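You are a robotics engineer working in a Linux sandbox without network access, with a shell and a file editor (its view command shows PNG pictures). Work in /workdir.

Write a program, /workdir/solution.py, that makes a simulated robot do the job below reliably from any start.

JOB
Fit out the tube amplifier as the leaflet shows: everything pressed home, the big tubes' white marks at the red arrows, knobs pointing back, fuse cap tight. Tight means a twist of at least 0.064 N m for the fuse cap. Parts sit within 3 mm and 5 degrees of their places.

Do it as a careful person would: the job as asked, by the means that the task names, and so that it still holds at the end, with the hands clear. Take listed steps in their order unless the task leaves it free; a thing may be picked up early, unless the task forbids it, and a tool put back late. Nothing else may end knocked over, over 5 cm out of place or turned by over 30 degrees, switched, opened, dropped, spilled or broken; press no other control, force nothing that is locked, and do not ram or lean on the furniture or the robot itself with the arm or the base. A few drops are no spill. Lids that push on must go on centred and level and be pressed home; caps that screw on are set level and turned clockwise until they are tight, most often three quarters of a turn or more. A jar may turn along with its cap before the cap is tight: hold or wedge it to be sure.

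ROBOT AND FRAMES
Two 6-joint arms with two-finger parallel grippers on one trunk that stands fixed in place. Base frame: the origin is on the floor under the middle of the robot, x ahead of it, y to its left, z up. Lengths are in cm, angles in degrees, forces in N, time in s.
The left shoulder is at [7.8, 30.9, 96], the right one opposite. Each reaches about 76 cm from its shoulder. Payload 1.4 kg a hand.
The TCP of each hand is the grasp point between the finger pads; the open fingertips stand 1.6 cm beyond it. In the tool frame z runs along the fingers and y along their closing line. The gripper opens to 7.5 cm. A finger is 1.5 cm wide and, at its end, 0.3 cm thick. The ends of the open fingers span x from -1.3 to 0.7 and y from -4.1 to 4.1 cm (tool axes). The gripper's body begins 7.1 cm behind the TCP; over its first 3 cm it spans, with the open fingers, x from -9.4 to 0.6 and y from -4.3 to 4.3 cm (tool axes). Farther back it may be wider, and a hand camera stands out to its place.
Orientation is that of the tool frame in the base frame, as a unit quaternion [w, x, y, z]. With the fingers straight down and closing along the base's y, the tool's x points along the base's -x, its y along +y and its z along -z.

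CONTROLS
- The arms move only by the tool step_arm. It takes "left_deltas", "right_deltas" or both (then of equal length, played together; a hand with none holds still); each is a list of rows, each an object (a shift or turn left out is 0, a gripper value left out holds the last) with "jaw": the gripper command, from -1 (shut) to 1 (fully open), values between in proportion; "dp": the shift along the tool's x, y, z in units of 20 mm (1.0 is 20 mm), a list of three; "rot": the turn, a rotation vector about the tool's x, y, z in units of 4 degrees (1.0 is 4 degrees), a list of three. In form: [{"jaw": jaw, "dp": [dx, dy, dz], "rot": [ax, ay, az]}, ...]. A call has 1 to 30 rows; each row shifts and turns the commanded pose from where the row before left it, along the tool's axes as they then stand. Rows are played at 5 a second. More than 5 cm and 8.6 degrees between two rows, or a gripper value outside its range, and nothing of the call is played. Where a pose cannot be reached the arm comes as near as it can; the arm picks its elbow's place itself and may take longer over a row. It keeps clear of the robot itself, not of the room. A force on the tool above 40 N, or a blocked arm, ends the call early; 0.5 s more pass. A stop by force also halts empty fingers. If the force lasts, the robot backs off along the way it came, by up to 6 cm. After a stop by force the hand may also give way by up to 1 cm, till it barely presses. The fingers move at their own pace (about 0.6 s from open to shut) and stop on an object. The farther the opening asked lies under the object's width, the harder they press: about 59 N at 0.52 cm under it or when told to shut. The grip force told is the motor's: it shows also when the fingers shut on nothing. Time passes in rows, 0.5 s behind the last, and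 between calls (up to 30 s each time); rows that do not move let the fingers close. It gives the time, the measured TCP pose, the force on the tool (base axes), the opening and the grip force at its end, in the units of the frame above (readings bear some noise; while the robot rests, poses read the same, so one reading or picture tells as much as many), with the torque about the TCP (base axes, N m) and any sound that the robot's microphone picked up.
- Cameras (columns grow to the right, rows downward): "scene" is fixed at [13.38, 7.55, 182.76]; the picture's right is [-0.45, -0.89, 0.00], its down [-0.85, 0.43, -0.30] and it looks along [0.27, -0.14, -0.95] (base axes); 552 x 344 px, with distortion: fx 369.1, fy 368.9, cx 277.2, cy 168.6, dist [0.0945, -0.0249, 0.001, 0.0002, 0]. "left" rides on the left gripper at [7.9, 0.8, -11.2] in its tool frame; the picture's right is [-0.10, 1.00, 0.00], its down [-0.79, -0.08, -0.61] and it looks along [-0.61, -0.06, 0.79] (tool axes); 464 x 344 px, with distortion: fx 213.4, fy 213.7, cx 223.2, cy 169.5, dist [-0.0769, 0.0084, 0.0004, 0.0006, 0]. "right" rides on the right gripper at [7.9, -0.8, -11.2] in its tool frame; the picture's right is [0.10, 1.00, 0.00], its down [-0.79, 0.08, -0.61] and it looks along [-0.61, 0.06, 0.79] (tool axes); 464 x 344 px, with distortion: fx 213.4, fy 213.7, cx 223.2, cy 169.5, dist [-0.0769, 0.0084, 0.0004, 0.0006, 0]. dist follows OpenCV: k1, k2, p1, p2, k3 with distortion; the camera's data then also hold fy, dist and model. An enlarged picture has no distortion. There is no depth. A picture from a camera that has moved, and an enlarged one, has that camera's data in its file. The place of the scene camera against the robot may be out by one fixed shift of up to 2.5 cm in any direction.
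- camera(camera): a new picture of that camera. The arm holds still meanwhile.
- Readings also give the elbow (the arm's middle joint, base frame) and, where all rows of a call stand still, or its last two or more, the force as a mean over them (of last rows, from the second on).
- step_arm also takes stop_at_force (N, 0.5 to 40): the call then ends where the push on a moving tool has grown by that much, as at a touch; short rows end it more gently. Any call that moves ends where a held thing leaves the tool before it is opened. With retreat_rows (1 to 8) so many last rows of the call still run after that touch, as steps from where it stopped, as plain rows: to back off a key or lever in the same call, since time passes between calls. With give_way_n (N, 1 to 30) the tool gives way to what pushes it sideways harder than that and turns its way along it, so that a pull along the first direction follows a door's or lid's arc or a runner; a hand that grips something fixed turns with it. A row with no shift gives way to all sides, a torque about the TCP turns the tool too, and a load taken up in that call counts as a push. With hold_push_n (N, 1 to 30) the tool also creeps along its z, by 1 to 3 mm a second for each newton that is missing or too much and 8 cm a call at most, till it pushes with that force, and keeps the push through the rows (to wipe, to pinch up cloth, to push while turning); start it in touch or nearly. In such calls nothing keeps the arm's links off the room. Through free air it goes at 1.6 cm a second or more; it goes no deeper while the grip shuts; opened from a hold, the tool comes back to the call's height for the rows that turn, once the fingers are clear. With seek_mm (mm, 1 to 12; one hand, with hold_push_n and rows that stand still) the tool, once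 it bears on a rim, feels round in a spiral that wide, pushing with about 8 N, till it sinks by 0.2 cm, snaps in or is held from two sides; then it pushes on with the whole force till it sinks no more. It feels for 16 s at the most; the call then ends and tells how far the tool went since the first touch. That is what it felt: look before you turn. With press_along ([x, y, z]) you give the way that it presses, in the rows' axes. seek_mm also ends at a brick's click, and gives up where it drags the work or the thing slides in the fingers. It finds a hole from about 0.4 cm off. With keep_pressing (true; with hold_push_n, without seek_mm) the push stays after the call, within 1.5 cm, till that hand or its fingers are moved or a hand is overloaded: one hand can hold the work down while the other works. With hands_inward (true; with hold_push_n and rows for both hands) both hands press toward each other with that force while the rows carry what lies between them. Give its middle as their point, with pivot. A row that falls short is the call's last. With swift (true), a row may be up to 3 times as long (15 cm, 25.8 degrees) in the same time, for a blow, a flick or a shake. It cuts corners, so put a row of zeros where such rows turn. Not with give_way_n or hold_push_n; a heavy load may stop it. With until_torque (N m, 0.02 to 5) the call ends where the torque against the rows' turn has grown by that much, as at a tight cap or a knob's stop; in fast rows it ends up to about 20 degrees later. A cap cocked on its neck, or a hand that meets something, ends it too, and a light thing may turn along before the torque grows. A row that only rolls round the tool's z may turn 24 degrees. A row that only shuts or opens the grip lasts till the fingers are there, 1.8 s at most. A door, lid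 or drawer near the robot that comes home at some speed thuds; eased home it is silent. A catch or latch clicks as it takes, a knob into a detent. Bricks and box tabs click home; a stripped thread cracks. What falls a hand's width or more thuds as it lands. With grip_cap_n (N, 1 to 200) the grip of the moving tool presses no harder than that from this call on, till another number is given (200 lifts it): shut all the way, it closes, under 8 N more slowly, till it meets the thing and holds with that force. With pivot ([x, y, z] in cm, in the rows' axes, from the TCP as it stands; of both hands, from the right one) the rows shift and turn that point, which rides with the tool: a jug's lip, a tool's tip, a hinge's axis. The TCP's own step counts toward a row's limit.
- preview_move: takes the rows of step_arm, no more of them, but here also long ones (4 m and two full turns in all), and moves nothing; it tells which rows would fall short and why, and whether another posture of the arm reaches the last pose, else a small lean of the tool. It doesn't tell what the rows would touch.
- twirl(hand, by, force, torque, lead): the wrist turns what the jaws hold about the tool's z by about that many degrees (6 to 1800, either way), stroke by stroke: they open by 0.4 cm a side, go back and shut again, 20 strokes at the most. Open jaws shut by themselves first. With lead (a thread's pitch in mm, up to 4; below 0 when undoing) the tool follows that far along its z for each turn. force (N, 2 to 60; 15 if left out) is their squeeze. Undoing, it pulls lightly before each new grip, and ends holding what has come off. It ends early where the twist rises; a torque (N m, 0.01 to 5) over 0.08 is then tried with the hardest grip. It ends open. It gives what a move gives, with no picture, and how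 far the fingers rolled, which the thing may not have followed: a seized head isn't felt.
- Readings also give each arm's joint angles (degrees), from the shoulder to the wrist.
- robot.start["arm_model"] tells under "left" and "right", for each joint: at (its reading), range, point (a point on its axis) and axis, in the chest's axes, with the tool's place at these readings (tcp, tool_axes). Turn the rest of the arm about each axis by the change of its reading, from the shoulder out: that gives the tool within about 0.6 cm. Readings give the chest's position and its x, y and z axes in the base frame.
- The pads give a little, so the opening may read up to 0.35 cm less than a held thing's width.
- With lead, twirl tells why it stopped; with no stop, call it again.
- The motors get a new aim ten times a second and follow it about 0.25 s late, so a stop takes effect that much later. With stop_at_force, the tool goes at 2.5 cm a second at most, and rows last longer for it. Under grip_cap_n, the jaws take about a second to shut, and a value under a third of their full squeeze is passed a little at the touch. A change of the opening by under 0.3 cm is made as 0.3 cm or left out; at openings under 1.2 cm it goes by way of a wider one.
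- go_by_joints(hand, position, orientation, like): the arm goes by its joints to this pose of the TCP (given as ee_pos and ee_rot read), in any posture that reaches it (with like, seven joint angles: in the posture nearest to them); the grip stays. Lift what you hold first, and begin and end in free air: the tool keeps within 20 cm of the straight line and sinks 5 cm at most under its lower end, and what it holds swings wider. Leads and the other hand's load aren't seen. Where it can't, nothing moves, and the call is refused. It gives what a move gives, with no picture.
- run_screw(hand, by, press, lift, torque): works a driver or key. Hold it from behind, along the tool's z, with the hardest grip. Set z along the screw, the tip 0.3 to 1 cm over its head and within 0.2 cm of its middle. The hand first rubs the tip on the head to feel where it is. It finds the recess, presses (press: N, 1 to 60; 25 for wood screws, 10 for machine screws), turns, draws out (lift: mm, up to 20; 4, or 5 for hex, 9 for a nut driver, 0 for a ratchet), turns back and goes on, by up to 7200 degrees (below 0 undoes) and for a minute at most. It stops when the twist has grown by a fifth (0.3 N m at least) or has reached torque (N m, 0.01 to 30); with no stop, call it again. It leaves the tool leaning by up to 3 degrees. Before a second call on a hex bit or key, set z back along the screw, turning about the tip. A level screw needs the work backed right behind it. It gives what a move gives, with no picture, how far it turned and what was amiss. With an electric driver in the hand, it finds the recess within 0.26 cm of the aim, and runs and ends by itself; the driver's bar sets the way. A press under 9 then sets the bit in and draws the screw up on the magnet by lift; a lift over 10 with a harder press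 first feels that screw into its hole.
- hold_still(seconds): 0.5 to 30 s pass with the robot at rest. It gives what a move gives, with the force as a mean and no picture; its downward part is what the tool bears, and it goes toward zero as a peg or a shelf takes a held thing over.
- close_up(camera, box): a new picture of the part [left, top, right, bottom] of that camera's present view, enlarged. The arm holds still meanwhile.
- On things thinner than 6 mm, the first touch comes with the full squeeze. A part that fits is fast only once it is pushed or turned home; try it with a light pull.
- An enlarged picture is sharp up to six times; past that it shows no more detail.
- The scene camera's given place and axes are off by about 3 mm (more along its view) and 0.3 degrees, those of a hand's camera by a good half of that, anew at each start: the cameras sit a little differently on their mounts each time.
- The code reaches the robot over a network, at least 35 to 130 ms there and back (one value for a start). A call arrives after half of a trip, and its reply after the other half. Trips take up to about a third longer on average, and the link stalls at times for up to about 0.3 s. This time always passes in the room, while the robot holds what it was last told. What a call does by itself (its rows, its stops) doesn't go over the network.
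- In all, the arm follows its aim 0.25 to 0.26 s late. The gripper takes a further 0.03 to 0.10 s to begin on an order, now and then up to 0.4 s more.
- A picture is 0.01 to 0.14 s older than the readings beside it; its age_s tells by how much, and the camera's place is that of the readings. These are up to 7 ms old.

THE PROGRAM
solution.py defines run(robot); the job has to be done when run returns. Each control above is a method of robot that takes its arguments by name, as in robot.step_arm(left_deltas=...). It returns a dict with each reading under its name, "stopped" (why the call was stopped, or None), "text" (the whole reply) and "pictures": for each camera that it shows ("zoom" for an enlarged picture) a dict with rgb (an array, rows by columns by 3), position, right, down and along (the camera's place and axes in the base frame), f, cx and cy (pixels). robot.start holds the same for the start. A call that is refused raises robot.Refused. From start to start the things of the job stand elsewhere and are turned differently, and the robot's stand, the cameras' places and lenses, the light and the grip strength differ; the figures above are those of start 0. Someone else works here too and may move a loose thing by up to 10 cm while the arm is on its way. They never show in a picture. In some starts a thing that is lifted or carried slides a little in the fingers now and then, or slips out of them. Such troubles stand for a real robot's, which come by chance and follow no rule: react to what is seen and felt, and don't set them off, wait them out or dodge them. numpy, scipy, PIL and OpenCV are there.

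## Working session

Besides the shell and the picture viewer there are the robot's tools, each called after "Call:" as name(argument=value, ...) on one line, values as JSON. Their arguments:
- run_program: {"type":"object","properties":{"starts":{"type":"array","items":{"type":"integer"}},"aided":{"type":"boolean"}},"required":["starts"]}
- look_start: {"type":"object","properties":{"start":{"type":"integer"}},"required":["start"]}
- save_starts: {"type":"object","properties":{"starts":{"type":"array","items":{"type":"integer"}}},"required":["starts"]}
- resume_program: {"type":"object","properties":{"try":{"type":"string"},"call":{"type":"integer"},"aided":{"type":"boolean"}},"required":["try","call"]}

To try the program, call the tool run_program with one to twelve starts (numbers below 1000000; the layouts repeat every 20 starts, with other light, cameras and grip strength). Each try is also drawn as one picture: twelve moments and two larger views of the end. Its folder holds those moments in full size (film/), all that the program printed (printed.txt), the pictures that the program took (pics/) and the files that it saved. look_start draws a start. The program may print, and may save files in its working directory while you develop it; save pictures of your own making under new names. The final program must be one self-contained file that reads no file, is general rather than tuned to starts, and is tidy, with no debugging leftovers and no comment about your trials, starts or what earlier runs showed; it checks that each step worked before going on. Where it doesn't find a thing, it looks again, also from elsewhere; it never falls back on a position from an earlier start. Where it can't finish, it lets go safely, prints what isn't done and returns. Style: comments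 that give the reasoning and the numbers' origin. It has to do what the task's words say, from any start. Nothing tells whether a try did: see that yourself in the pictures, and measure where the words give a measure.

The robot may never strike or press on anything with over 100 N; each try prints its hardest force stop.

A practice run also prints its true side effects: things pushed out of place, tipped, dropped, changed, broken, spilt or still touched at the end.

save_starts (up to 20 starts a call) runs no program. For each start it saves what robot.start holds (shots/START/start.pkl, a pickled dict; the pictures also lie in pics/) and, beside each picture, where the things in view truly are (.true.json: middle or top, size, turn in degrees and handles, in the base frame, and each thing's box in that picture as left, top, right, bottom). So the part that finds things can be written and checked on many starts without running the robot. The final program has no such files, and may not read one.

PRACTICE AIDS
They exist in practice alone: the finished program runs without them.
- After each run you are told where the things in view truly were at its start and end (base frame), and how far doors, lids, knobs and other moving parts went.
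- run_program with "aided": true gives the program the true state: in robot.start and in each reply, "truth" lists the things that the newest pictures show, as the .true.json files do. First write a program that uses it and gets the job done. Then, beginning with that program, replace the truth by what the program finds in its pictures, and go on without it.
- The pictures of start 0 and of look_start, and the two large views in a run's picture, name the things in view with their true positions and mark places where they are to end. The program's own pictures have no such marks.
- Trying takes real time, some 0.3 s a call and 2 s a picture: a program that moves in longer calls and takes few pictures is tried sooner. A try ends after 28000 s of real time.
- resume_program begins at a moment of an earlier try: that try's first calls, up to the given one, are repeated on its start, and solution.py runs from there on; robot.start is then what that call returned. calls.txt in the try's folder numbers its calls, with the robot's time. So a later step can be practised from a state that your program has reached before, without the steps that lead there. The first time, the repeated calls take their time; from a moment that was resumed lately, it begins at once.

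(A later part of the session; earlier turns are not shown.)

```bash
cd /workdir && cat src/g_job.py
```

```text
# ------------------------------------------------------------------ knowing where the parts are

STANDING = spreads(0.3, 0.15, 1.0, 8)       # how widely a standing part is looked for


class Part:
    """One part, with its pose in the kit's frame and that pose's covariance."""

    def __init__(self, kind, T):
        self.kind, self.pose = kind, T
        self.covariance = spreads(0.3, 0.06, 0.5, 6)
        self.marked = False         # whether the pose's x is known to point to the mark
        self.place = None           # the socket, holder or shaft that it has been put on
        self.fast = False           # whether it has snapped home there, or is screwed tight

    def post(self):
        x, y, z = self.pose[:3, 3]
        return x, y, self.kind.radius, z, z + self.kind.length

    def yaw(self):
        return yaw_of(self.pose)

    def distance(self, other):
        return np.linalg.norm((self.pose - other.pose)[:2, 3])


def hull(kind, T, low=0.0, high=None, margin=0.0):
    """Points round a part's outside, from one height to another."""
    high = kind.length if high is None else high
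    angle = np.arange(8) * np.pi / 4
    ring = (kind.radius + margin) * np.stack([np.cos(angle), np.sin(angle), 0 * angle], 1)
    return apply(T, np.vstack([ring + z * UP for z in np.linspace(low - margin, high + margin, int(high - low) + 2)]))


@dataclass
class Sighting:
    pose: np.ndarray
    covariance: np.ndarray
    marked: bool            # whether the mark was read
    fit: Fit                # how well the part's edges, the mark's apart, agree with the pictures


def measure(kind, guess, shots, view, search, marks):
    """Looks for a part round a guess, as widely as the covariance search says, and for its mark if asked to.

    Gives a Sighting, or None if it isn't there.
    """
    zero, model = np.zeros(6), part_model(kind, guess, view)
    near = fit_edges(shots, model, zero, zero, np.linalg.inv(search), (10, 5, 3))
    far = locate_edges(shots, model, zero, search, 45)
    fit = far if far.beats(near) else near
    if fit.share < 0.55 or fit.hits < 18:
        return None
    found, sight, information = moved(guess, fit.x), unit(guess[:3, 3] - view.eye), fit.information
    degrees = find_mark(kind, found, shots[-1], view) if marks and kind.mark is not None else None
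    if degrees is not None:
        found = found @ pose(turn_z(degrees))
        marked = fit_edges(shots, part_model(kind, found, view, True), zero, zero, np.linalg.inv(search), (8, 5, 3))
        found, information = moved(found, marked.x), marked.information
    # The parts are not quite round, so their size gives the distance only to 1.2 mm; the thin fuse's to 3.5 mm.
    covariance = np.linalg.inv(information) + spreads(0.025, 0.025, 0.6, 0.6)
    covariance[:3, :3] += (0.35 if kind is FUSE else 0.12) ** 2 * np.outer(sight, sight)
    return Sighting(found, covariance, degrees is not None, fit)


def slid_pose(kind, guess, tool, shot, view):
    """The pose that best fits a held part, which may have slid from the guess between the pads and swung about them.

    A part's rims look alike, so one search would settle on the wrong one: each starts from another height, down
    to where the fingertips would lose its top.
    """
    x, y, z = tool[:3, :3].T
    search = spreads(0.06, 0.06, 1, 1)
    search[:3, :3] += 0.3 ** 2 * (np.outer(x, x) + np.outer(z, z))
    swing = np.radians(7) * np.r_[np.cross(y, (guess - tool)[:3, 3]), y]
    search += np.outer(swing, swing)
    starts = [lifted(guess, -drop) for drop in np.arange(-0.6, kind.length - FITTINGS[kind].grip + 1, 0.6)]
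    fits = [(locate_edges([shot], part_model(kind, T, view), np.zeros(6), search, 45), T) for T in starts]
    fit, T = max(fits, key=lambda entry: entry[0].hits)
    return moved(T, fit.x)


def blend(T, covariance, found, noise):
    """A pose and its covariance after a measurement, and how many spreads that lay from what was expected."""
    step, precision = gap(found, T), np.linalg.inv(covariance + noise)
    gain = covariance @ precision
    return moved(T, gain @ step), covariance - gain @ covariance, np.sqrt(step @ precision @ step)


class Hold:
    """A part in a hand, with its pose in the tool frame."""

    def __init__(self, arm, part, tilt, end):
        self.arm, self.part, self.origin = arm, part, part.pose
        self.tilt, self.end = tilt, end         # the hand's tilt, and the yaw that the part is to end with
        self.slid = False
        self.returning = False                  # whether it is on its way back to where it stood
        self.inside = self.expected = self.taken = inverse(arm.tool()) @ part.pose
        # Closing shifts the part along the closing line and stands it parallel to the pads.
        self.covariance = np.diag(np.r_[0.05, 0.25, 0.05, np.radians([1.5, 1.0, 1.5])] ** 2)

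    def pose(self):
        return self.arm.tool() @ self.inside

    def foot(self):
        return self.pose()[:3, 3]

    def shift(self):
        """How far the foot has moved against the fingers since they closed."""
        return np.linalg.norm((self.inside - self.taken)[:3, 3])

    def to_stand(self):
        """The pose in the tool frame that is to be stood upright. A cap or knob that is put back rights itself,
        so the arm needn't make up for its swing."""
        squat = self.returning and self.part.kind in (CAP, KNOB)
        return pose((self.taken if squat else self.inside)[:3, :3], self.inside[:3, 3])

    def tool(self, xy, z, lean=(0, 0, 0)):
        """The tool's pose that stands the part with its foot here, upright or leaning by a rotation vector."""
        tool = pose(turn(lean) @ turn_z(self.end), (*xy, z)) @ inverse(self.to_stand())
        if self.slid and self.arm.ease(tool) < 10:
            raise Trouble(f"the {self.part.kind.name} has slid too far in the fingers for the arm to make up for it")
        return tool

    def update(self, found, noise):
        """Views from the same hand share their errors, so only the newest is blended with what the grasp told."""
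        tool = self.arm.tool()
        inward = np.kron(np.eye(2), tool[:3, :3].T)
        found, noise = inverse(tool) @ found, inward @ noise @ inward.T
        self.inside, _, surprise = blend(self.expected, self.covariance, found, noise)
        if surprise > 4.5:
            self.expected, self.covariance, _ = blend(self.expected, 400 * self.covariance, found, noise)
            self.inside, self.slid = self.expected, True


# ------------------------------------------------------------------ the job

@dataclass
class Fitting:
    """How one kind is held and put in; heights were found by touch, in the kit's frame."""
    grip: float             # the TCP's height over the foot
    back: float             # how far the TCP stays short of the axis, where only the fingertips reach the part
    width: float            # what the gripper reads on it
    rim: float              # the foot's height where it meets its place
    home: float             # and where it is home
    yaw: float = None       # where its mark has to point
    short: float = 0.0      # how far over home it is let go, where the fingertips can't follow it all the way


FITTINGS = {OUTPUT: Fitting(4.56, 0.0, 3.0, 1.45, 0.1, 180.0), RECTIFIER: Fitting(4.56, 0.0, 3.0, 1.45, 0.1, 180.0),
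            DRIVER: Fitting(3.56, 0.0, 1.94, 0.9, 0.2), SHIELD: Fitting(4.26, 0.0, 2.44, 5.3, 0.0),
            FUSE: Fitting(3.61, 0.4, 0.48, 2.22, 0.0, short=0.45), CAP: Fitting(2.35, 0.3, 1.96, 2.2, 1.45),
            KNOB: Fitting(2.45, 0.4, 2.0, 1.3, 0.27, 0.0)}
# The leaflet's steps. Within each, the places farthest from the working hand come first.
STEPS = ([(OUTPUT, xy) for xy in OUTPUT_SOCKETS] + [(RECTIFIER, RECTIFIER_SOCKET)]
         + [(DRIVER, xy) for xy in DRIVER_SOCKETS] + [(SHIELD, xy) for xy in DRIVER_SOCKETS]
         + [(FUSE, FUSE_HOLDER), (CAP, FUSE_HOLDER)] + [(KNOB, xy) for xy in SHAFTS])
# Where the left hand looks over its end of the mat from: place, yaw, tilt. The right hand mirrors these.
LOOKOUTS = [((-13, 20, 15), 0, 10), ((-13, 27, 11), 0, 5), ((-10, 16, 11), 50, 5), ((-9, 33, 11), -55, 5)]
HEADROOM = 2.6      # under a carried part until it has been looked at: 0.6 for the arm's error, the rest for a slide


def grasp(part, yaw, tilt):
    fitting = FITTINGS[part.kind]
    return pose(hand_rotation(yaw, tilt), part.pose[:3, 3] + fitting.grip * UP - fitting.back * turn_z(yaw)[:, 0])


def hover_height(kind):
    """How far over the grasp the fingertips are clear of the part's top."""
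    return max(4.0, kind.length - FITTINGS[kind].grip + 2.4)


class Job:
    def __init__(self, robot):
        self.robot, self.parts, self.hold, self.faults = robot, [], None, []
        self.arms, self.working = [Arm(robot, side) for side in ("left", "right")], None

    def find_kit(self):
        """By the scene camera; by each hand's own where an arm hides the kit from it, or it stands too far off."""
        shot = Shot(self.robot.start["pictures"]["scene"])
        camera = find_kit(shot, 0.3)
        for arm in self.arms:
            if camera is None:
                arm.find_kit()
                self.park(arm)
            else:       # the scene camera's place is up to 2.5 cm out
                arm.calibration.place(shot.told @ inverse(camera), 1.2, 0.6, 0.3)

    def posts(self, but=None):
        held = self.hold and self.hold.part
        return [part.post() for part in self.parts if part is not but and part is not held]

    def loose(self, kind):
        return [part for part in self.parts if part.kind is kind and part.place is None]

    def missing(self):
        kinds = [kind for kind, _ in STEPS]
        return [kind for kind in FITTINGS if sum(part.kind is kind for part in self.parts) < kinds.count(kind)]

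    # -- getting about

    def go(self, arm, tool, opening=None):
        if self.working not in (None, arm):
            self.park(self.working)
        self.working = arm
        way = route(arm, tool, self.posts(), hull(self.hold.part.kind, self.hold.inside) if self.hold else ())
        if way is None:
            raise Trouble("there is no free way")
        arm.travel(way, opening=opening)

    def park(self, arm):
        """Takes a hand back in front of its shoulder, well over the table."""
        self.go(arm, inverse(arm.calibration.kit) @ arm.mirrored((27, 42, 99), 0, 20))
        self.working = None

    # -- looking

    def look(self, arm):
        """Checks the arm's calibration against the kit; gives the pictures, or None if the kit wasn't made out."""
        shots, posts = arm.pictures(), self.posts()
        if self.hold:
            x, y, z = self.hold.foot()
            posts.append((x, y, self.hold.part.kind.radius, z, z + self.hold.part.kind.length))
        landmarks = []
        if self.hold and self.hold.part.kind is SHIELD:     # the hand is too high to see much of the kit but its tubes
            for part in self.parts:
                if part.fast:
                    T = pose(None, (*part.place, FITTINGS[part.kind].home))
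                    view = View(arm.camera(), [post for post in posts if post != part.post()], arm.covered)
                    edges = part_edges(part.kind, apply(inverse(T), view.eye), 0.3).placed(T)
                    landmarks.append(edges[view.sees(edges.points)])
        return shots if arm.locate(shots, posts, landmarks) else None

    def close_ups(self, arm, kind, T):
        """The whole part, and for a long one its lower end too, where the mark and the sharpest edges are."""
        heights = (kind.length, 3.6) if kind.length > 7 else (kind.length,)
        return [arm.close_up(hull(kind, T, 0, height, 0.35)) for height in heights]

    def inspect(self, arm, part):
        """Measures a standing part anew; False if it isn't where it was."""
        view = View(arm.camera(), self.posts(part), arm.covered)
        # Glare bends a knob's bar by up to 5 degrees in views flatter than 37 degrees.
        marks = part.kind is not KNOB or unit(part.pose[:3, 3] - view.eye)[2] < -0.6
        seen = measure(part.kind, part.pose, self.close_ups(arm, part.kind, part.pose), view, STANDING, marks)
        if seen is None:
            return False
        if seen.marked and not part.marked:
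            part.pose, part.marked = part.pose @ pose(turn_z(yaw_of(seen.pose) - part.yaw())), True
        prior = part.covariance + spreads(0.03, 0.02, 0.1, 0.1)
        T, covariance, surprise = blend(part.pose, prior, seen.pose, seen.covariance)
        if surprise > 4.5:      # it has been nudged or turned
            prior = spreads(1.0, 0.08, 0.7, 40 if seen.marked else 1)
            T, covariance, _ = blend(part.pose, prior, seen.pose, seen.covariance)
        part.pose, part.covariance = T, covariance
        return True

    def bar(self, arm, knob):
        """Where a knob's bar points as seen from between the fingers, or NaN; good only to compare like views."""
        view = View(arm.camera(), self.posts(knob), arm.covered)
        seen = measure(KNOB, knob.pose, self.close_ups(arm, KNOB, knob.pose), view, STANDING, True)
        return yaw_of(seen.pose) if seen and seen.marked else np.nan

    def recheck(self, arm, shots, parts):
        """Measures those of the parts that are in good view, and forgets any that is gone."""
        for part in parts:
            view = View(arm.camera(), self.posts(part), arm.covered)
            in_picture = shots[0].holds(shots[0].pixels(apply(view.inward, hull(part.kind, part.pose)))).all()
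            near = np.linalg.norm(part.pose[:3, 3] - view.eye) < 38
            if in_picture and near and in_sight(part.kind, part.pose, view) > 0.65 and not self.inspect(arm, part):
                self.parts.remove(part)

    def search(self, arm, shots):
        """Finds parts that aren't known yet, in the view from where the arm stands."""
        view = View(arm.camera(), self.posts(), arm.covered)
        mat, ranked = mat_colour(shots[0], view), []
        precision = np.linalg.inv(spreads(0.15, 0.1, 0.7, 4))
        for shot in shots[1:] + [arm.picture(box) for box in CORNERS]:
            for score, kind, T in candidates(shot, view, self.missing()):
                # Tubes and fuse can hardly stand anywhere but in their stands.
                score += 0.0 if kind.stand is None else 0.25 if within(T[:2, 3], STANDS[kind.stand], -0.5) else -0.25
                score -= 0.1 * off_colour(kind, T, shot, view, mat)
                if score > 0.35 and in_sight(kind, T, view) > 0.55:
                    fit = fit_edges([shot], part_model(kind, T, view), np.zeros(6), np.zeros(6), precision, (5, 3))
                    if fit.hits >= 18:
                        ranked.append((score + fit.share, Part(kind, pose(None, T[:3, 3] + fit.x[:3] * [1, 1, 0]))))
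        # True parts reach 1.4 to 1.9; look-alikes stay under 1.3 unless they lie on a true part.
        for merit, part in sorted(ranked, key=lambda entry: -entry[0]):
< truncated lines 290-456 >
...          arm.land(hold.tool(place + aim, rim), hold.inside[:3, 3])
            landed = hold.foot()[:2] - place
            if hold.foot()[2] > rim - 0.35:     # a light push lets the chamfer lead it in
                arm.aim(arm.commanded_angles() + arm.strain(-4 * UP, hold.inside[:3, 3]), 2)
            sunk = hold.foot()[2] < rim - 0.35
            if sunk and np.linalg.norm(hold.foot()[:2] - place) < 0.5:
                return
            arm.relax()
            if sunk or np.linalg.norm(landed - aim) > 0.6:
                raise Trouble(f"the {hold.part.kind.name} has come down beside its place")
            belief *= 1 - 0.85 * np.exp(-(np.linalg.norm(grid - landed, axis=2) / 0.12) ** 4)
            bias += 0.4 * (landed - aim - bias)
        raise Trouble(f"the {hold.part.kind.name} won't go in")

    def hook_on(self, place, rim):
        """Sets the cap on its neck, which has no chamfer and less play than the arm's error.

        The cap goes over the fuse leaning, its far side low. It is eased away until the fuse stops it, and drawn
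        back under a light shake: the low side of its bore then catches behind the neck and centres on it.
        """
        hold, arm, place = self.hold, self.hold.arm, np.array(place)
        over = FUSE.length + 0.5
        self.go(arm, hold.tool(place, over + 1.2))
        self.watch()
        away = turn_z(arm.facing())[:, 0]
        across = np.cross(UP, away)
        # It catches from about 2 mm off; along the line of sight the pictures may misplace it by 3 mm.
        for ahead, aside in ((0, 0), (0, 0), (0.2, 0), (-0.2, 0), (0, 0.12), (0, -0.12), (0.35, 0)):
            aim = place + (ahead * away + aside * across)[:2]
            arm.glide(hold.tool(aim, over), 0.5)
            arm.settle(hold.tool(aim, over), rows=8)
            self.watch()
            if hold.slid:       # only the fingertips hold it, so it may swing in them
                raise Trouble("the fuse cap has shifted in the fingers")
            arm.send(arm.line(hold.tool(aim + 0.2 * away[:2], rim - 0.1, np.radians(12) * across), 0.3))
            if hold.foot()[2] < rim + 0.5:      # else it stands on the fuse
                pushes = np.interp(range(13), [0, 3, 9], [1.5, 1.5, -3.5])
                aims = [arm.q + arm.strain(push * away - 4 * UP, hold.inside[:3, 3]) for push in pushes]
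                arm.send(arm.shake(aims, [0.8] * 12 + [0]))
                arm.relax()
                # Only a level push tells whether it has caught: the neck then goes in by 4.5 mm.
                arm.send(arm.line(hold.tool(hold.foot()[:2], rim - 0.45), 0.3, 2))
                arm.send(arm.shake([arm.q + arm.strain(-4 * UP, hold.inside[:3, 3])] * 7, [0.6] * 6 + [0]))
                on = hold.foot()[2] < rim - 0.22
                arm.relax()
                if on:      # a cocked cap sinks nearly as far, but leans by 12 degrees or more
                    self.watch()
                    if hold.pose()[2, 2] > np.cos(np.radians(9)):
                        return
            arm.send(arm.line(lifted(arm.tool(), 1.0), 0.3))
            if hold.foot()[2] < rim + 0.1 and arm.force[2] < -4:        # the thread holds it already
                arm.relax()
                return
        hold.returning = True       # a fresh grasp has other errors
        raise Trouble("the fuse cap won't go on")

    def screw(self):
        """Turns the cap clockwise, stroke by stroke, until it is tight; it takes three turns of 1 mm each.

        The fingers are the torque limiter: they slip at 0.0053 N m for each newton of grip, so 40 N give 0.2 N m,
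        three times what is asked. A cap that still runs reads 0.06 N m at most, all of it the joints' friction;
        a reading over 0.125 at the end of a stroke therefore shows the 0.064 N m. Two in a row are waited for.
        """
        hold, arm, part = self.hold, self.hold.arm, self.hold.part
        width, turned, tight = FITTINGS[CAP].width, 0, 0
        part.pose, part.covariance = pose(None, (*part.place, FITTINGS[CAP].home + 0.3)), spreads(0.3, 0.3, 2, 4)
        first, last, tilt = self.sweep(arm, part, [hold.tilt], 120)
        arm.grip(width + 1.4)
        self.hold = None

        def swing(to):
            start = arm.facing()
            arm.move(arm.follow(lambda t: grasp(part, start + (to - start) * t, tilt), int(abs(to - start) / 5.3) + 3))

        while tight < 2 and turned < 1800:
            swing(first)
            self.look(arm)
            arm.settle(grasp(part, first, tilt), rows=6)
            arm.grip(0, 40 if turned < 1400 else None)
            if abs(arm.opening - width) > 0.3:
                break
            part.pose = pose(None, (*part.place, max(FITTINGS[CAP].home, part.pose[2, 3] - 0.1 * (first - last) / 360)))
            swing(last)
            turned, tight = turned + first - last, tight + 1 if arm.moment[2] > 0.125 else 0
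            arm.grip(width + 1.4)
        part.fast = tight == 2
        arm.grip(width + 1.4)
        arm.rise(hover_height(CAP))

    def lower(self):
        """Lets the part down into its place as far as it goes without force. One that binds is shaken free, since
        under a hard push it would come loose all at once and strike home."""
        hold, arm, fitting = self.hold, self.hold.arm, FITTINGS[self.hold.part.kind]
        for _ in range(4):
            arm.send(arm.line(hold.tool(hold.foot()[:2], fitting.home + fitting.short), 0.5))
            if hold.foot()[2] < fitting.home + fitting.short + 1.2:
                return
            arm.relax()
            arm.send(arm.shake([arm.q + arm.strain(-3 * UP, hold.inside[:3, 3])] * 9, [1.0] * 8 + [0]))
            arm.relax()

    def press(self):
        """Presses until the part snaps home. The fits take up to 25 N; beyond 30 N the part slides in the fingers."""
        hold, arm = self.hold, self.hold.arm
        rest = arm.commanded_angles()
        for force in (10, 18):
            if "snap" in arm.sounds or arm.aim(rest + arm.strain(-force * UP, hold.inside[:3, 3])):
                break
            # These pushes bend the arm by 0.6 cm at most; if it gives farther, the part isn't in its place.
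            miss = hold.foot() - (*hold.part.place, FITTINGS[hold.part.kind].home)
            if "snap" not in arm.sounds and max(np.linalg.norm(miss[:2]), -miss[2]) > 1.3:
                hold.part.place = None
                raise Trouble(f"the {hold.part.kind.name} has missed its place")
        if "snap" not in arm.sounds:
            arm.bear_down((20, 26, 30, 30))
        for each in self.arms:
            each.calibration.nudged()

    def release(self):
        """Takes the load off, opens the fingers a little and lifts them off the part."""
        hold, arm, part = self.hold, self.hold.arm, self.hold.part
        arm.relax()
        part.fast = part.fast or "snap" in arm.sounds
        part.pose, part.covariance, self.hold = hold.pose(), spreads(0.3, 0.3, 2, 4), None
        if part.place:
            z = FITTINGS[part.kind].home if part.fast or part.kind is FUSE else part.pose[2, 3]
            part.pose = pose(turn_z(part.yaw()), (*part.place, z))
        else:
            part.pose = pose(turn_z(part.yaw()), (*part.pose[:2, 3], hold.origin[2, 3]))
        arm.grip(FITTINGS[part.kind].width + 0.8)
        arm.rise(hover_height(part.kind))

    def set_down(self, yaw):
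        """Stands the held part where it was taken from, turned as near to this yaw as the hand has room for."""
        hold, arm, stand = self.hold, self.hold.arm, STANDS.get(self.hold.part.kind.stand)
        *xy, z = hold.origin[:3, 3]
        hold.returning = True
        ends = [end for end in yaw + np.array([0, -20, 20, -40, 40, -60, 60])
                if self.stance(arm, pose(turn_z(end), (*xy, z)) @ inverse(hold.to_stand()), HEADROOM,
                               arm.opening + 0.8, self.posts()) > -np.inf]
        hold.end = ends[0] if ends else yaw
        if stand and within(np.array(xy), stand, 0):    # a big tube's spigot goes 4.3 mm in before its pins have to
            self.enter(xy, stand[5] - 0.43 * (hold.part.kind in BIG_TUBES))
        else:
            self.go(arm, hold.tool(xy, z + HEADROOM))
            self.watch()
        arm.send(arm.line(hold.tool(xy, z - 0.1), 0.3))
        if hold.foot()[2] > z + 0.5:
            raise Trouble(f"the {hold.part.kind.name} won't stand where it stood")
        self.release()

    def turn_round(self, part):
        """Turns a part where it stands, when its mark can't be seen or the hand couldn't bring it to point right."""
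        arm = self.nearest_arms(part)[0]
        first, last, tilt = self.sweep(arm, part, (25, 35, 45), 90)
        if part.marked and wrap(FITTINGS[part.kind].yaw - part.yaw()) > 0:
            first, last = last, first
        self.take(arm, part, first, tilt, part.yaw())
        self.set_down(part.yaw() + last - first)
        self.look(arm)
        self.inspect(arm, part)

    def examine(self, arm, part):
        """Measures a part on its place; also from above and from the sides, until it and a knob's bar are made out."""
        others = [lifted(grasp(part, yaw, tilt), up)
                  for yaw, tilt, up in ((arm.facing(), 40, 7), (-35, 30, 6), (35, 30, 6))]
        seen, part.marked = False, part.kind is not KNOB and part.marked
        for tool in [None] + others:
            if tool is not None:
                if self.stance(arm, tool, 0, arm.opening, self.posts()) < 1:
                    continue
                self.go(arm, tool)
            self.look(arm)
            seen |= self.inspect(arm, part)
            if seen and (part.marked or part.kind is not KNOB):
                return
        if not seen and not part.fast:
            self.parts.remove(part)
            raise Trouble(f"the {part.kind.name} isn't in its place")

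    def aim_knob(self):
        """For a knob that has slid in the fingers. It locks as it snaps home, so it is let go on its shaft first,
        looked at from above and taken again, until it points right."""
        arm, part, yaw, tilt = self.hold.arm, self.hold.part, self.hold.arm.facing(), self.hold.tilt
        for _ in range(3):
            arm.glide(self.hold.tool(part.place, min(self.hold.foot()[2], FITTINGS[KNOB].home + 0.45)))
            self.release()
            self.examine(arm, part)
            right = abs(part.yaw() - FITTINGS[KNOB].yaw) < 2.5
            self.take(arm, part, yaw, tilt, FITTINGS[KNOB].yaw)
            if right or part.fast:
                return

    def check(self, arm, part):
        """Whether a part that has been let go sits as it should; 3 mm and 5 degrees are allowed."""
        fitting = FITTINGS[part.kind]
        self.examine(arm, part)
        if not (part.fast or part.kind is FUSE) or part.pose[2, 3] > fitting.home + 0.27:
            part.fast = False
            if part.pose[2, 3] > fitting.rim - 0.2:     # it only stands on the rim, and has to be set in anew
                part.place = None
            raise Trouble(f"the {part.kind.name} isn't home")
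        off = 0.0 if fitting.yaw is None else abs(wrap(part.yaw() - fitting.yaw))
        if off > 4.7:
            self.faults.append(f"the {part.kind.name} at {part.place} points {off:.0f} degrees off")

    def fit(self, kind, place):
        """One step of the leaflet, from wherever an earlier attempt at it has left off."""
        if self.hold and (self.hold.slid or self.hold.returning):       # better stood back and taken afresh
            self.set_down(self.hold.part.yaw())
        if self.hold is None:
            if self.missing():
                self.survey()
            parts = [part for part in self.parts if part.kind is kind and part.place == place] or self.loose(kind)
            choice = self.choose(parts, place)
            if choice is None:
                if parts and kind.mark is not None and parts[0].place is None:
                    self.turn_round(parts[0])
                raise Trouble(f"no {kind.name} could be taken to its place")
            self.take(*choice)
        arm, part = self.hold.arm, self.hold.part
        if part.place is None:
            arm.rise(3.5, 0.6)
            if kind in BIG_TUBES:       # these are long enough to slide down by more than the room left under them
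                self.watch()
            (self.hook_on if kind is CAP else self.enter)(place, FITTINGS[kind].rim)
            part.place = place
        if kind is CAP:
            self.screw()
        else:
            if kind is KNOB and self.hold.slid:
                self.aim_knob()
            if kind in BIG_TUBES:       # the shaking may have rolled it a little, and once home it is locked
                arm.relax()
                self.watch()
            self.lower()
            if kind is not FUSE and not part.fast:      # the fuse just stands in its holder
                if self.hold.shift() > 2.5 and "snap" not in arm.sounds:
                    raise Trouble(f"the {kind.name} is held too high up to be pressed")
                self.press()
            self.release()
        self.check(arm, part)

    def recover(self):
        """Takes the load off the working hand and lifts it clear.

        A part that has slipped out must be found again. One that is in its place is let go there, to be taken afresh.
        """
        arm, hold = self.working, self.hold
        if arm is None:
            return
        arm.relax()
        if hold and not arm.holding:
            self.parts.remove(hold.part)
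            self.hold = None
        elif hold and hold.part.place:
            return self.release()
        elif not hold and arm.opening < FULL_OPENING / 2:
            arm.grip(arm.opening + 0.8)
        arm.rise(2)

    def attempt(self, action, *arguments, times=6):
        """Gives None once the action has worked, else what was last in its way."""
        for _ in range(times):
            try:
                return action(*arguments)
            except (Trouble, self.robot.Refused) as error:
                trouble = error
            with suppress(Trouble, self.robot.Refused):
                self.recover()
        return trouble

    def finish(self):
        if self.hold:
            self.set_down(self.hold.part.yaw())
        if self.working:
            self.park(self.working)


def run(robot):
    job = Job(robot)
    try:
        job.find_kit()
    except (Trouble, robot.Refused) as trouble:
        print(f"Nothing is done: {trouble}.")
        return
    for index, (kind, place) in enumerate(STEPS):
        trouble = job.attempt(job.fit, kind, place)
        if trouble:
            print(f"Stopped: {trouble}. Not fitted: {', '.join(kind.name for kind, _ in STEPS[index:])}.")
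            break
    else:
        print("; ".join(["All parts are home and the fuse cap is tight"] + job.faults) + ".")
    trouble = job.attempt(job.finish, times=3)
    if trouble:
        print(f"The hands are not clear: {trouble}.")
```

```bash
cd /workdir && sed -n 288,460p src/g_job.py
```

```text
        # True parts reach 1.4 to 1.9; look-alikes stay under 1.3 unless they lie on a true part.
        for merit, part in sorted(ranked, key=lambda entry: -entry[0]):
            apart = all(part.distance(other) > part.kind.radius + other.kind.radius for other in self.parts)
            if merit > 1.38 and part.kind in self.missing() and apart:
                view = View(view.camera, self.posts(), arm.covered)
                if in_sight(part.kind, part.pose, view) > 0.5 and self.inspect(arm, part):
                    self.parts.append(part)

    def survey_from(self, arm, lookout):
        self.go(arm, arm.mirrored(*lookout), FULL_OPENING)
        shots = self.look(arm)
        if shots is None:
            return
        self.recheck(arm, shots, [part for part in self.parts if part.place is None])
        if self.missing():
            self.search(arm, shots)

    def survey(self):
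        """Looks over both ends of the mat, from more sides while a part is missing."""
        arms = self.arms[::-1] if self.working in (None, self.arms[1]) else self.arms
        for lookouts in (LOOKOUTS[:2], LOOKOUTS[2:]):
            for arm in arms:
                for lookout in lookouts:
                    self.survey_from(arm, lookout)
                if not self.missing():
                    return
            arms = arms[::-1]

    def watch(self):
        """Checks the arm's calibration and how the part lies in the fingers."""
        hold, arm, kind = self.hold, self.hold.arm, self.hold.part.kind
        shots = self.look(arm) or [arm.picture(MIDDLE)]
        view, guesses = View(arm.camera(), self.posts()), [hold.pose()]
        other = slid_pose(kind, arm.tool() @ hold.taken, arm.tool(), shots[-1], view)
        if np.linalg.norm(np.cross((other - hold.pose())[:3, 3], unit(hold.foot() - view.eye))) > 0.25:
            guesses.append(other)
        best, search = None, spreads(0.3, 0.3, 3, 6)
        for guess in guesses:
            seen = measure(kind, guess, self.close_ups(arm, kind, guess), view, search, kind is not KNOB)
            if seen and (best is None or seen.fit.beats(best.fit)):
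                best = seen
        if best:
            hold.update(best.pose, best.covariance)
        elif kind is not FUSE:      # little shows of the fuse, and the grasp alone places it well enough
            raise Trouble(f"the {kind.name} can't be made out in the fingers")

    # -- planning

    def stance(self, arm, tool, up, opening, posts):
        """How good a pose is for the hand to come down to from up cm above: room round it and ease of the joints."""
        facing, place = (arm.calibration.kit @ tool)[:2, 2:].T
        if unit(facing) @ unit(place - arm.chain.points[0, :2]) < -0.3:     # the fingers would point at the shoulder
            return -np.inf
        room = clearance(apply(tool, hand_points(opening)), posts)
        if room < 0.35:
            return -np.inf
        degrees = arm.ease(tool)
        degrees = min(degrees, arm.ease(lifted(tool, up))) if degrees > 14 else degrees
        return min(room, 1.3) + min(degrees, 50) / 100 if degrees > 14 else -np.inf

    def plans(self, arm, part, place):
        """(merit, yaw, tilt, the part's yaw at its place) for the ways to take a part there with this arm."""
        kind, fitting = part.kind, FITTINGS[part.kind]
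        posts, up = self.posts(part), hover_height(kind)
        around = [post for post in posts if np.hypot(post[0] - place[0], post[1] - place[1]) > 0.5]
        ends = part.yaw() + np.array([0, -20, 20, -45, 45, -90, 90]) if fitting.yaw is None else [fitting.yaw]
        descent = fitting.rim + HEADROOM - fitting.home
        for tilt in (25, 30, 35, 40, 45, 50):
            for yaw in range(-180, 180, 10):
                tool = grasp(part, yaw, tilt)
                taking = self.stance(arm, tool, up, fitting.width + 1.3, posts)
                if taking == -np.inf:
                    continue
                sight = in_sight(kind, part.pose, View(lifted(tool, up) @ arm.calibration.camera_mount(), posts))
                for end in ends:
                    seated = pose(turn_z(end - part.yaw()), (*place, fitting.home + fitting.short))
                    there = seated @ pose(None, -part.pose[:3, 3]) @ tool
                    putting = self.stance(arm, there, descent, fitting.width + 0.7, around)
                    if putting > -np.inf:
                        cost = abs(tilt - 35) / 100 + abs(wrap(end - part.yaw())) / 60 * (fitting.yaw is None)
                        merit = min(taking, putting) + 0.2 * max(taking, putting) + min(sight, 0.75) - cost
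                        yield merit, yaw, tilt, end
                        if end == part.yaw():
                            break

    def nearest_arms(self, part):
        def from_shoulder(arm):
            return np.linalg.norm((arm.calibration.kit @ part.pose)[:3, 3] - arm.chain.points[0])
        return sorted(self.arms, key=from_shoulder)

    def choose(self, parts, place):
        """The arm, part and way of holding that suit a place best, or None."""
        for rank in (0, 1):
            options = []
            for part in parts:
                if part.marked or part.kind.mark is None:
                    arm = self.nearest_arms(part)[rank]
                    options += [(merit, arm, part, *way) for merit, *way in self.plans(arm, part, place)]
            if options:
                return max(options, key=lambda option: option[0])[1:]
        return None

    def sweep(self, arm, part, tilts, most):
        """(first yaw, last yaw, tilt) of the widest clockwise turn, up to most degrees, that a part can be given."""
        posts = [post for post in self.posts(part) if np.hypot(*(post[:2] - part.pose[:2, 3])) > 0.5]
        spans, opening = [], FITTINGS[part.kind].width + 1.4
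        for tilt in tilts:
            merits = []
            for yaw in range(-180, 180, 10):
                merit = self.stance(arm, grasp(part, yaw, tilt), hover_height(part.kind), opening, posts)
                merits = (merits + [merit])[-most // 10 - 1:] if merit > 0.7 else []
                if len(merits) > 1:
                    spans.append((len(merits) + min(merits) / 2, yaw, yaw - 10 * (len(merits) - 1), tilt))
        if not spans:
            raise Trouble(f"there is no room to turn the {part.kind.name}")
        return max(spans)[1:]

    # -- handling

    def take(self, arm, part, yaw, tilt, end):
        """Closes the fingers on a standing part, after a last look at it and its neighbours."""
        fitting, known = FITTINGS[part.kind], len(self.parts)
        self.go(arm, lifted(grasp(part, yaw, tilt), hover_height(part.kind)), fitting.width + 1.3)
        shots = self.look(arm)
        if not self.inspect(arm, part) and part.place is None:
            self.parts.remove(part)
        elif shots:
            self.recheck(arm, shots, [other for other in self.parts
                                      if other is not part and other.place is None and part.distance(other) < 9])
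        room = clearance(apply(grasp(part, yaw, tilt), hand_points(arm.opening)), self.posts(part))
        if len(self.parts) < known or room < 0.1:
            raise Trouble("a part isn't where it was")
        arm.glide(grasp(part, yaw, tilt))
        arm.settle(grasp(part, yaw, tilt), rows=8)
        self.look(arm)
        self.inspect(arm, part)
        for _ in range(3):
            if np.linalg.norm(gap(grasp(part, yaw, tilt), arm.tool())[:3]) < 0.15:
                break
            arm.settle(grasp(part, yaw, tilt), rows=10)
        # A knob rolls if one finger meets it first. Over the light chassis reflections hide its bar, so this is the
        # last chance to see that; a tube's mark stays in sight. Two readings of the bar agree to about 0.7 degrees.
        bar = self.bar(arm, part) if part.kind is KNOB and part.place is None else np.nan
        arm.grip(0)
        rolled = np.isfinite(bar) and abs(wrap(self.bar(arm, part) - bar)) > 1.65
        if rolled or abs(arm.opening - fitting.width) > 0.3:
            part.covariance = spreads(0.3, 0.06, 0.5, 6)
            arm.grip(fitting.width + 1.3)
            arm.rise(hover_height(part.kind))
            raise Trouble(f"the fingers didn't close squarely on the {part.kind.name}")
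        arm.holding, arm.sounds = arm.opening, ""
        self.hold = Hold(arm, part, tilt, end)

    def enter(self, place, rim):
        """Sets the held part into a hole: lands it, and if it stays on the rim, tries where the hole is likeliest."""
        hold, arm, place = self.hold, self.hold.arm, np.array(place)
        self.go(arm, hold.tool(place, rim + HEADROOM))
        self.watch()
        # Pictures place the part to 0.6 mm across the line of sight and 1 mm along it; the chamfers take 1.2 mm.
        grid = np.stack(np.meshgrid(*[np.linspace(-0.6, 0.6, 41)] * 2, indexing="ij"), -1)
        sight = unit(place - arm.camera()[:2, 3])
        distance = np.hypot(grid @ sight / 0.1, grid @ [-sight[1], sight[0]] / 0.06)
        belief, bias = (1 + distance ** 2 / 4) ** -2.5, np.zeros(2)
        for _ in range(12):
            aim = grid.reshape(-1, 2)[cv2.GaussianBlur(belief, (0, 0), 2.5).argmax()] - bias
            arm.glide(hold.tool(place + aim, rim + 0.6), 0.5)
            arm.settle(hold.tool(place + aim, rim + 0.6))
            self.watch()
            arm.land(hold.tool(place + aim, rim), hold.inside[:3, 3])
            landed = hold.foot()[:2] - place
            if hold.foot()[2] > rim - 0.35:     # a light push lets the chamfer lead it in
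                arm.aim(arm.commanded_angles() + arm.strain(-4 * UP, hold.inside[:3, 3]), 2)
            sunk = hold.foot()[2] < rim - 0.35
```

```bash
cd /workdir && grep -E "RES |SWUNG|TROUB" runs/039_start24/trace.txt | cut -c1-200; cat tv.sh; cat x11.py; cat runs/039_start24/printed.txt | tail -5
```

```text
 351.7 SWUNG (array([-1.  , -4.4 ,  4.44]), 18)
 351.7 TROUBLE fit forced
 411.8 RES 0.3 tries 1 [ 0.05 -0.01  1.7 ] (array([-0.  ,  0.  ,  2.94]), 0)
 437.2 RES -0.3 tries 1 [ 0.05 -0.01  1.7 ] (array([-0.  ,  0.  ,  2.94]), 0)
 463.0 RES 0 tries 1 [ 0.05 -0.01  1.7 ] (array([-0.  ,  0.  ,  2.94]), 0)
 488.4 RES 0.3 tries 1 [-0.01  0.02  1.87] (array([-0.1 ,  0.  ,  3.14]), 4)
 519.9 TROUBLE hook_on the fuse cap has shifted in the fingers
 618.4 TROUBLE watch the fuse cap can't be made out in the fingers
 628.8 TROUBLE watch the fuse cap can't be made out in the fingers
 639.1 TROUBLE watch the fuse cap can't be made out in the fingers
 649.7 TROUBLE watch the fuse cap can't be made out in the fingers
 658.5 TROUBLE watch the fuse cap can't be made out in the fingers
 663.6 TROUBLE watch the fuse cap can't be made out in the fingers
 668.8 TROUBLE watch the fuse cap can't be made out in the fingers
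#!/bin/bash
# tv.sh run from to : trace between clock times
grep -E '^ *[0-9]+\.[0-9] ' /workdir/runs/$1/trace.txt | awk -v a=$2 -v b=$3 '$1>=a && $1<=b' | sed 's/stopped in row [0-9]* (.* hand): //; s/; the commanded pose is now the measured one//; s/ | raw.*//; s/  */ /g' | cut -c1-${W:-150}
# tubes, fuse, then the cap with an injected bias, several goes; once a forced swing; then screwed on
_ho=Job.hook_on
def _tc(place):
    L=[t for t in G['robot'].last.get('truth') or [] if t['name']=='fuse cap']
    return L and (np.array(L[0]['centre'])-KIT0-[*place,0],L[0]['tilt'])
def _hook(self,place,rim):
    hold=self.hold; arm=hold.arm
    if not G.get('swung'):      # lean it against the chassis top so that it swings, as after a jam
        G['swung']=1; spot=(-7.5,8.6); self.go(arm,hold.tool(spot,3.5)); self.watch()
        across=np.cross(UP,turn_z(arm.facing())[:,0])
        arm.send(arm.line(hold.tool(spot,-0.1,np.radians(-17)*across),0.3))
        arm.aim(arm.q+arm.strain(-10*UP,hold.inside[:3,3])); arm.relax(); arm.rise(3); self.watch(); tr('SWUNG',_tc(place))
        hold.returning=True; raise Trouble('forced')
    while True:
        B=G.setdefault('biases',[0.3,-0.3,0,0.3,0.15,-0.3,0.3]); bias=B.pop(0) if B else 0
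        self.go(arm, hold.tool(place, 4.9)); away=turn_z(arm.facing())[:2,0]; G['nw']=0
        _ho(self,np.array(place)+bias*away,rim)
        tr('RES',bias,'tries',G['nw']-2,hold.foot()-[*place,0],_tc(place))
        if not B: return
        arm.send(arm.line(lifted(arm.tool(), 1.0), 0.3))
        if hold.foot()[2] < rim + 0.1 and arm.force[2] < -4: arm.relax(); tr('thread'); return
        arm.glide(hold.tool(place,4.0),0.5)
Job.hook_on=_hook
hook(Job,'watch',before=lambda j:G.update(nw=G.get('nw',0)+1))
_fit=Job.fit
def _f(j,kind,place):
    if kind in (FUSE,CAP,OUTPUT,RECTIFIER): return _fit(j,kind,place)
Job.fit=_f
_run=run
def run(robot): dev(robot,_run)
Stopped: the fuse cap can't be made out in the fingers. Not fitted: fuse cap, knob, knob, knob, knob.
The hands are not clear: the fuse cap can't be made out in the fingers.
```

```bash
cd /workdir && W=170 ./tv.sh 039_start24 488 670 | head -150
```

```text
 488.4 aim [-0.07 -0. 1.88] F [-0.1 0.7 -0.4]
 488.4 watch sh 0.74/49 [4.1] - [-6.61 13.02 1.87] y-0.0 t2.5 err [ 0.04 0.04 -0.07] tyaw -93.0 tilt 4
 488.4 RES 0.3 tries 1 [-0.01 0.02 1.87] (array([-0.1 , 0. , 3.14]), 4)
 496.0 look True sh 0.70/380 inn [ 0.05 0.01 0.06 -0.02 -0.13 -0.03]
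 496.0 watch sh 0.79/52 [4.5] - [-6.34 13. 5.33] y-0.1 t1.0 err [0.04 0.09 0.19] tyaw -93.0 tilt 2
 501.0 watch sh 0.78/51 [4.5] - [-6.56 12.79 3.29] y-0.4 t0.8 err [-0.04 -0.01 -0.05] tyaw -94.0 tilt 1
 508.4 aim [ 0.1 -0.07 2.18] F [2.2 0.1 1. ]
 514.3 aim [ 0.24 -0.1 2.26] F [-0.2 -0.5 -0.5]
 519.9 watch sh 0.74/49 SLID [4.6, 0.3] - [-6.3 12.93 3.8 ] y0.1 t1.5 err [ 0.07 0.04 -0.04] tyaw -93.0 tilt 2
 519.9 TROUBLE hook_on the fuse cap has shifted in the fingers
 519.9 RECOVER
 522.4 aim [ 0.3 -0.06 3.82] F [-0.4 -0.3 -0.7]
 524.0 ===== fuse cap (-6.6, 13.0) call 457
 528.9 watch sh 0.79/52 SLID [0.4] - [ 2. 23.53 -1.8 ] y0.4 t4.7 err [0. 0.06 0.06] tyaw -93.0 tilt 5
 534.3 aim [ 8.54 10.67 -4.83] F [-0.8 0.2 0. ]
 537.8 choose ('[ 1.94 23.67 -4.95] y0.0 t0.0', 'left', (-50, 35, np.float64(0.003064815886909665)))
 542.0 inspect fuse cap True sh 0.75/48 [2.0] - [ 1.92 23.57 -4.89] y0.1 t3.7 err [-0.13 0.03 0.07] tyaw -94.0 tilt 0
 546.8 look True sh 0.66/190 inn [ 0. -0.04 -0.04 0.01 0.03 0.02]
 546.8 inspect fuse cap True sh 0.84/55 [4.2] - [ 1.97 23.56 -4.98] y-0.0 t1.9 err [-0.06 -0.01 -0.02] tyaw -94.0 tilt 0
 551.4 taken 1.96 inside [ 1.29 -0.18 2.31]
 561.5 watch sh 0.65/44 [2.7] - [-6.52 13.32 5.32] y-0.4 t1.4 err [-0.01 -0.01 -0.12] tyaw -93.0 tilt 2
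 566.3 watch sh 0.66/44 [2.7] - [-6.82 13.15 3.56] y-0.1 t0.3 err [-0.02 -0.06 -0.08] tyaw -93.0 tilt 1
 573.9 aim [-0.01 0.19 2.32] F [-1.1 -0.1 -0.8]
 579.8 aim [0.15 0.07 2.16] F [ 1. -0.5 0.7]
 585.4 watch sh 0.70/47 [2.7] - [-6.89 13.29 3.56] y0.1 t0.2 err [ 0.01 -0.01 -0.08] tyaw -93.0 tilt 1
 593.0 aim [0.16 0.16 2.28] F [ 0.9 -0.7 0. ]
 598.8 aim [0.37 0.04 2.16] F [0.2 0.5 0.4]
 604.5 watch sh 0.67/45 [2.6] - [-6.46 13.05 3.81] y0.2 t0.5 err [ 0.03 -0.04 -0.13] tyaw -93.0 tilt 0
 612.3 aim [0.01 0.11 1.77] F [-0.9 0.4 -0.4]
 618.4 aim [0.02 0.08 1.87] F [-0.2 0.2 0.8]
 618.4 TROUBLE watch the fuse cap can't be made out in the fingers
 618.4 RECOVER
 620.5 aim [0.04 0.01 1.87] F [-0.7 0.2 0.1]
 622.1 ===== fuse cap (-6.6, 13.0) call 522
 628.8 TROUBLE watch the fuse cap can't be made out in the fingers
 628.8 RECOVER
 631.0 aim [ 0.17 -0.03 4.93] F [-2.1 0.5 -1.1]
 632.6 ===== fuse cap (-6.6, 13.0) call 530
 639.1 TROUBLE watch the fuse cap can't be made out in the fingers
 639.1 RECOVER
 641.3 aim [-0.11 0.11 5.01] F [-0.2 -0.7 -0.4]
 642.9 ===== fuse cap (-6.6, 13.0) call 538
 649.7 TROUBLE watch the fuse cap can't be made out in the fingers
 649.7 RECOVER
 651.9 aim [0.11 0.02 5.08] F [-0.4 -0.4 0.3]
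 658.5 TROUBLE watch the fuse cap can't be made out in the fingers
 658.5 RECOVER
 660.7 aim [ 8.62 10.15 -2.12] F [ 0.2 -0.1 -0.3]
 663.6 TROUBLE watch the fuse cap can't be made out in the fingers
 663.6 RECOVER
 665.8 aim [ 8.82 10.33 -1.87] F [-1.3 0.1 -0.8]
 668.8 TROUBLE watch the fuse cap can't be made out in the fingers
 668.8 RECOVER
```

```bash
cd /workdir && cat tk.py; cat sh.py; cat devlog.py
```

```text
import pickle,sys,numpy as np
run,name,a,b=sys.argv[1],sys.argv[2],float(sys.argv[3]),float(sys.argv[4]); side=sys.argv[5] if len(sys.argv)>5 else 'right'
L=pickle.load(open(f'runs/{run}/log.pkl','rb'))
for n,k,r in L:
    if 'clock' in r and a<=r['clock']<=b and side+'_ee_pos' in r:
        p=np.array(r[side+'_ee_pos']); T=sorted([t for t in r.get('truth') or [] if name in t['name']],key=lambda t:np.linalg.norm(t['centre']-p))
        print(r['clock'],n[:5],p,r[side+'_gripper_width'],r[side+'_gripper_force'],T and (T[0]['centre'],T[0]['yaw'],T[0]['tilt']))
"""sh.py run tag:clock ... : draws the notes' close-ups with the model at the noted pose"""
exec(open('dv.py').read())
KN={k.name:k for k in KINDS.values()}
run=sys.argv[1]; L=load(run); cur=[]; ims=[]; lab=[]
for n,k,o in L[1:]:
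    if n in('camera','close_up'):
        p=list(o['pictures'].values())[0]; cur.append(p)
    if n=='note':
        if any(k['tag']==a.split(':')[0] and abs(k['clock']-float(a.split(':')[1]))<.06 for a in sys.argv[4:]):
            for p in cur[-2:]:
                s=Shot(dict(p,rgb=rgb(p))); cv=covered_for(run,k)
                if k['tag']=='look': e=kit_model(k['camera'],k['posts'],cv)(np.zeros(9),None)[0]
                else: e=part_model(KN[k['kind']],k['pose'],View(k['camera'],k['posts'],cv if k['tag']=='inspect' else None),True)(np.zeros(6),None)[0]
                ims.append(draw(s,e)); lab.append('%s %.1f'%(k['tag'],k['clock']))
        cur=[]
sheet(ims,'v/a.png',int(sys.argv[2]),float(sys.argv[3]),lab)

import pickle,time,traceback
np.set_printoptions(linewidth=200,suppress=True,precision=2)
KIT0=np.array([58,0,80.36])
TR=[]; G={'depth':0}
def tr(*a): TR.append('%6.1f '%G['robot'].clock+'  '*G['depth']+' '.join(str(x) for x in a))
class Log:
    def __init__(s,robot):
        s.r=robot; s.start=robot.start; s.Refused=robot.Refused; s.log=[('start',{},s.strip(robot.start))]; s.n=0; s.last=robot.start; s.clock=0.; G['robot']=s; s.pics=0
    def strip(s,r):
        o={k:v for k,v in r.items()}; o['pictures']={k:dict(v) for k,v in r.get('pictures',{}).items()}
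        for v in o['pictures'].values(): v['png']=cv2.imencode('.png',v.pop('rgb'))[1].tobytes()
        return o
    def __getattr__(s,n):
        def f(**k):
            r=getattr(s.r,n)(**k); s.n+=1; s.last=r; s.clock=r.get('clock',s.clock); s.log.append((n,k,s.strip(r))); s.pics+=n!='step_arm'
            if r.get('stopped') or r.get('heard'): tr('!!',s.n,r.get('stopped'),r.get('heard'),k.get('hold_push_n',''))
            return r
        return f
    def note(s,**k): s.log.append(('note',pickle.loads(pickle.dumps(k)),{}))
    def save(s):
        pickle.dump(s.log,open('log.pkl','wb')); open('trace.txt','w').write('\n'.join(TR)+'\n')
def deg(g): return np.r_[g[:3],np.degrees(g[3:])]
TNAME={'output tube':'output tube','rectifier tube':'rectifier tube','driver tube':'driver tube','shield':'tube shield','fuse':'cartridge fuse','fuse cap':'fuse cap','knob':'pointer knob'}
def truth(kind,T):
    """estimate minus truth: foot xyz, yaw; true tilt"""
    L=G['robot'].last.get('truth'); c=apply(T,[0,0,kind.length/2]); best=None
    for t in L if isinstance(L,list) else []:
        d=c-(np.array(t['centre'])-KIT0)
        if t['name']==TNAME[kind.name] and (best is None or np.linalg.norm(d)<np.linalg.norm(best[0])): best=d,t
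    if best is None: return ''
    d,t=best; y=wrap(np.degrees(np.arctan2(T[1,0],T[0,0]))-t['yaw']-(90 if kind is KNOB else 270))
    return 'err %s %s tilt %s'%(d,'yaw %.1f'%y if kind.mark is not None else 'tyaw %s'%t['yaw'],t['tilt'])
def ps(T): return '%s y%.1f t%.1f'%(T[:3,3],np.degrees(np.arctan2(T[1,0],T[0,0])),np.degrees(np.arccos(min(T[2,2],1))))
def hook(cls,name,after=None,before=None,nest=False):
    f=getattr(cls,name) if cls else globals()[name]
    def g(*a,**k):
        if before: before(*a,**k)
        G['depth']+=nest
        try: r=f(*a,**k)
        except Trouble as e:
            if not hasattr(e,'seen'): e.seen=1; tr('TROUBLE',name,e)
            raise
        finally: G['depth']-=nest
        if after: after(r,*a,**k)
        return r
    setattr(cls,name,g) if cls else globals().__setitem__(name,g)
def _fe(r,*a,**k): G['fit']=r
hook(None,'fit_edges',_fe); hook(None,'locate_edges',_fe)
def _bl(r,*a): G.setdefault('surprise',[]).append(round(float(r[2]),1))
hook(None,'blend',_bl)
def _me(r,*a,**k): G['meas']=r; G['surprise']=[]; G['shares']=G.get('shares',[])[-1:]+[r and round(r.fit.share,2)]; G['nm']=G.get('nm',0)+1
hook(None,'measure',_me)
def fs(): return 'sh %.2f/%d'%(G['fit'].share,G['fit'].hits)
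def _pre(j,arm): G['pre']=arm.tool()
def _look(r,j,arm):
    G['inn']=deg(gap(arm.tool(),G['pre'])); G['robot'].note(tag='look',camera=arm.camera(),tool=arm.tool(),opening=arm.opening,side=arm.side,posts=j.posts(),clock=G['robot'].clock)
    if r is None or np.abs(G['inn'][:3]).max()>.25 or G['fit'].share<.7: tr('look',r is not None,fs(),'inn',G['inn'])
hook(Job,'look',_look,_pre)
def _ins(r,j,arm,part,*a,**k):
    G['robot'].note(tag='inspect',camera=arm.camera(),tool=arm.tool(),opening=arm.opening,side=arm.side,kind=part.kind.name,pose=part.pose,ok=r,posts=j.posts(part),clock=G['robot'].clock)
    tr('inspect',part.kind.name,r,fs(),G['surprise'],'M' if G['meas'] and G['meas'].marked else '-',ps(part.pose),truth(part.kind,part.pose))
hook(Job,'inspect',_ins)
def _wa(r,j):
    h=j.hold; G['robot'].note(tag='watch',camera=h.arm.camera(),tool=h.arm.tool(),opening=h.arm.opening,side=h.arm.side,kind=h.part.kind.name,pose=h.pose(),posts=j.posts(),clock=G['robot'].clock)
    tr('watch',fs(),G['shares'] if G['nm']>1 else '','SLID' if h.slid else '',G['surprise'],'M' if G['meas'] and G['meas'].marked else '-',ps(h.pose()),truth(h.part.kind,h.pose()),'| raw',G['meas'] and deg(gap(G['meas'].pose,h.pose())))
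hook(Job,'watch',_wa,lambda j:G.update(nm=0))
hook(Job,'fit',before=lambda j,kind,place:(G.update(job=j,place=place),tr('=====',kind.name,place,'call',G['robot'].n)))
hook(Job,'choose',lambda r,*a:tr('choose',r and (ps(r[1].pose),r[0].side,r[2:])))
hook(Job,'sweep',lambda r,*a:tr('sweep',r))
for _n in('check','hook_on','enter','screw','recover','set_down','turn_round'): hook(Job,_n)
hook(Job,'recover',before=lambda j:tr('RECOVER'))
hook(Arm,'grip',before=lambda a,o,f=None:G.get('job') and o>3.3 and o<3.4 and tr('M',a.moment,'F',a.force,a.opening,truth(CAP,a.tool()@pose(None,(0,0,2)))))
hook(Job,'survey_from',before=lambda j,arm,l:tr('survey',arm.side,l))
hook(Job,'take',lambda r,j,arm,*a:tr('taken',arm.opening,'inside',j.hold.inside[:3,3]))
def _ft(tag):
    def f(r,arm,*a,**k):
        h=G.get('job') and G['job'].hold
        if h: tr(tag,h.foot()-[*G['place'],0],'F',arm.force)
    return f
hook(Arm,'land',_ft('land')); hook(Arm,'aim',_ft(' aim'))
hook(Job,'press',lambda r,j:tr('pressed','snap' in j.hold.arm.sounds,'slip',j.hold.arm.calibration.x[-3:]*[1,1,57]))
def _ls(arm,way,gain):
    d=arm.commanded_angles()-arm.q-way*FRICTION
    if (np.abs(d)>FRICTION+np.radians(1.2)).any(): tr('RESYNC',np.degrees(d))
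hook(Job,'bar',lambda r,*a:tr('bar %.1f'%r)); hook(Arm,'recall',before=_ls); hook(Arm,'bear_down',_ft('bore'))
def dev(robot,body):
    robot=Log(robot); t=time.process_time()
    try: body(robot)
    except Exception: tr(traceback.format_exc()); print(traceback.format_exc()[-100:])
    finally: tr('END calls',robot.n,'pics',robot.pics,'cpu',round(time.process_time()-t)); robot.save()
```

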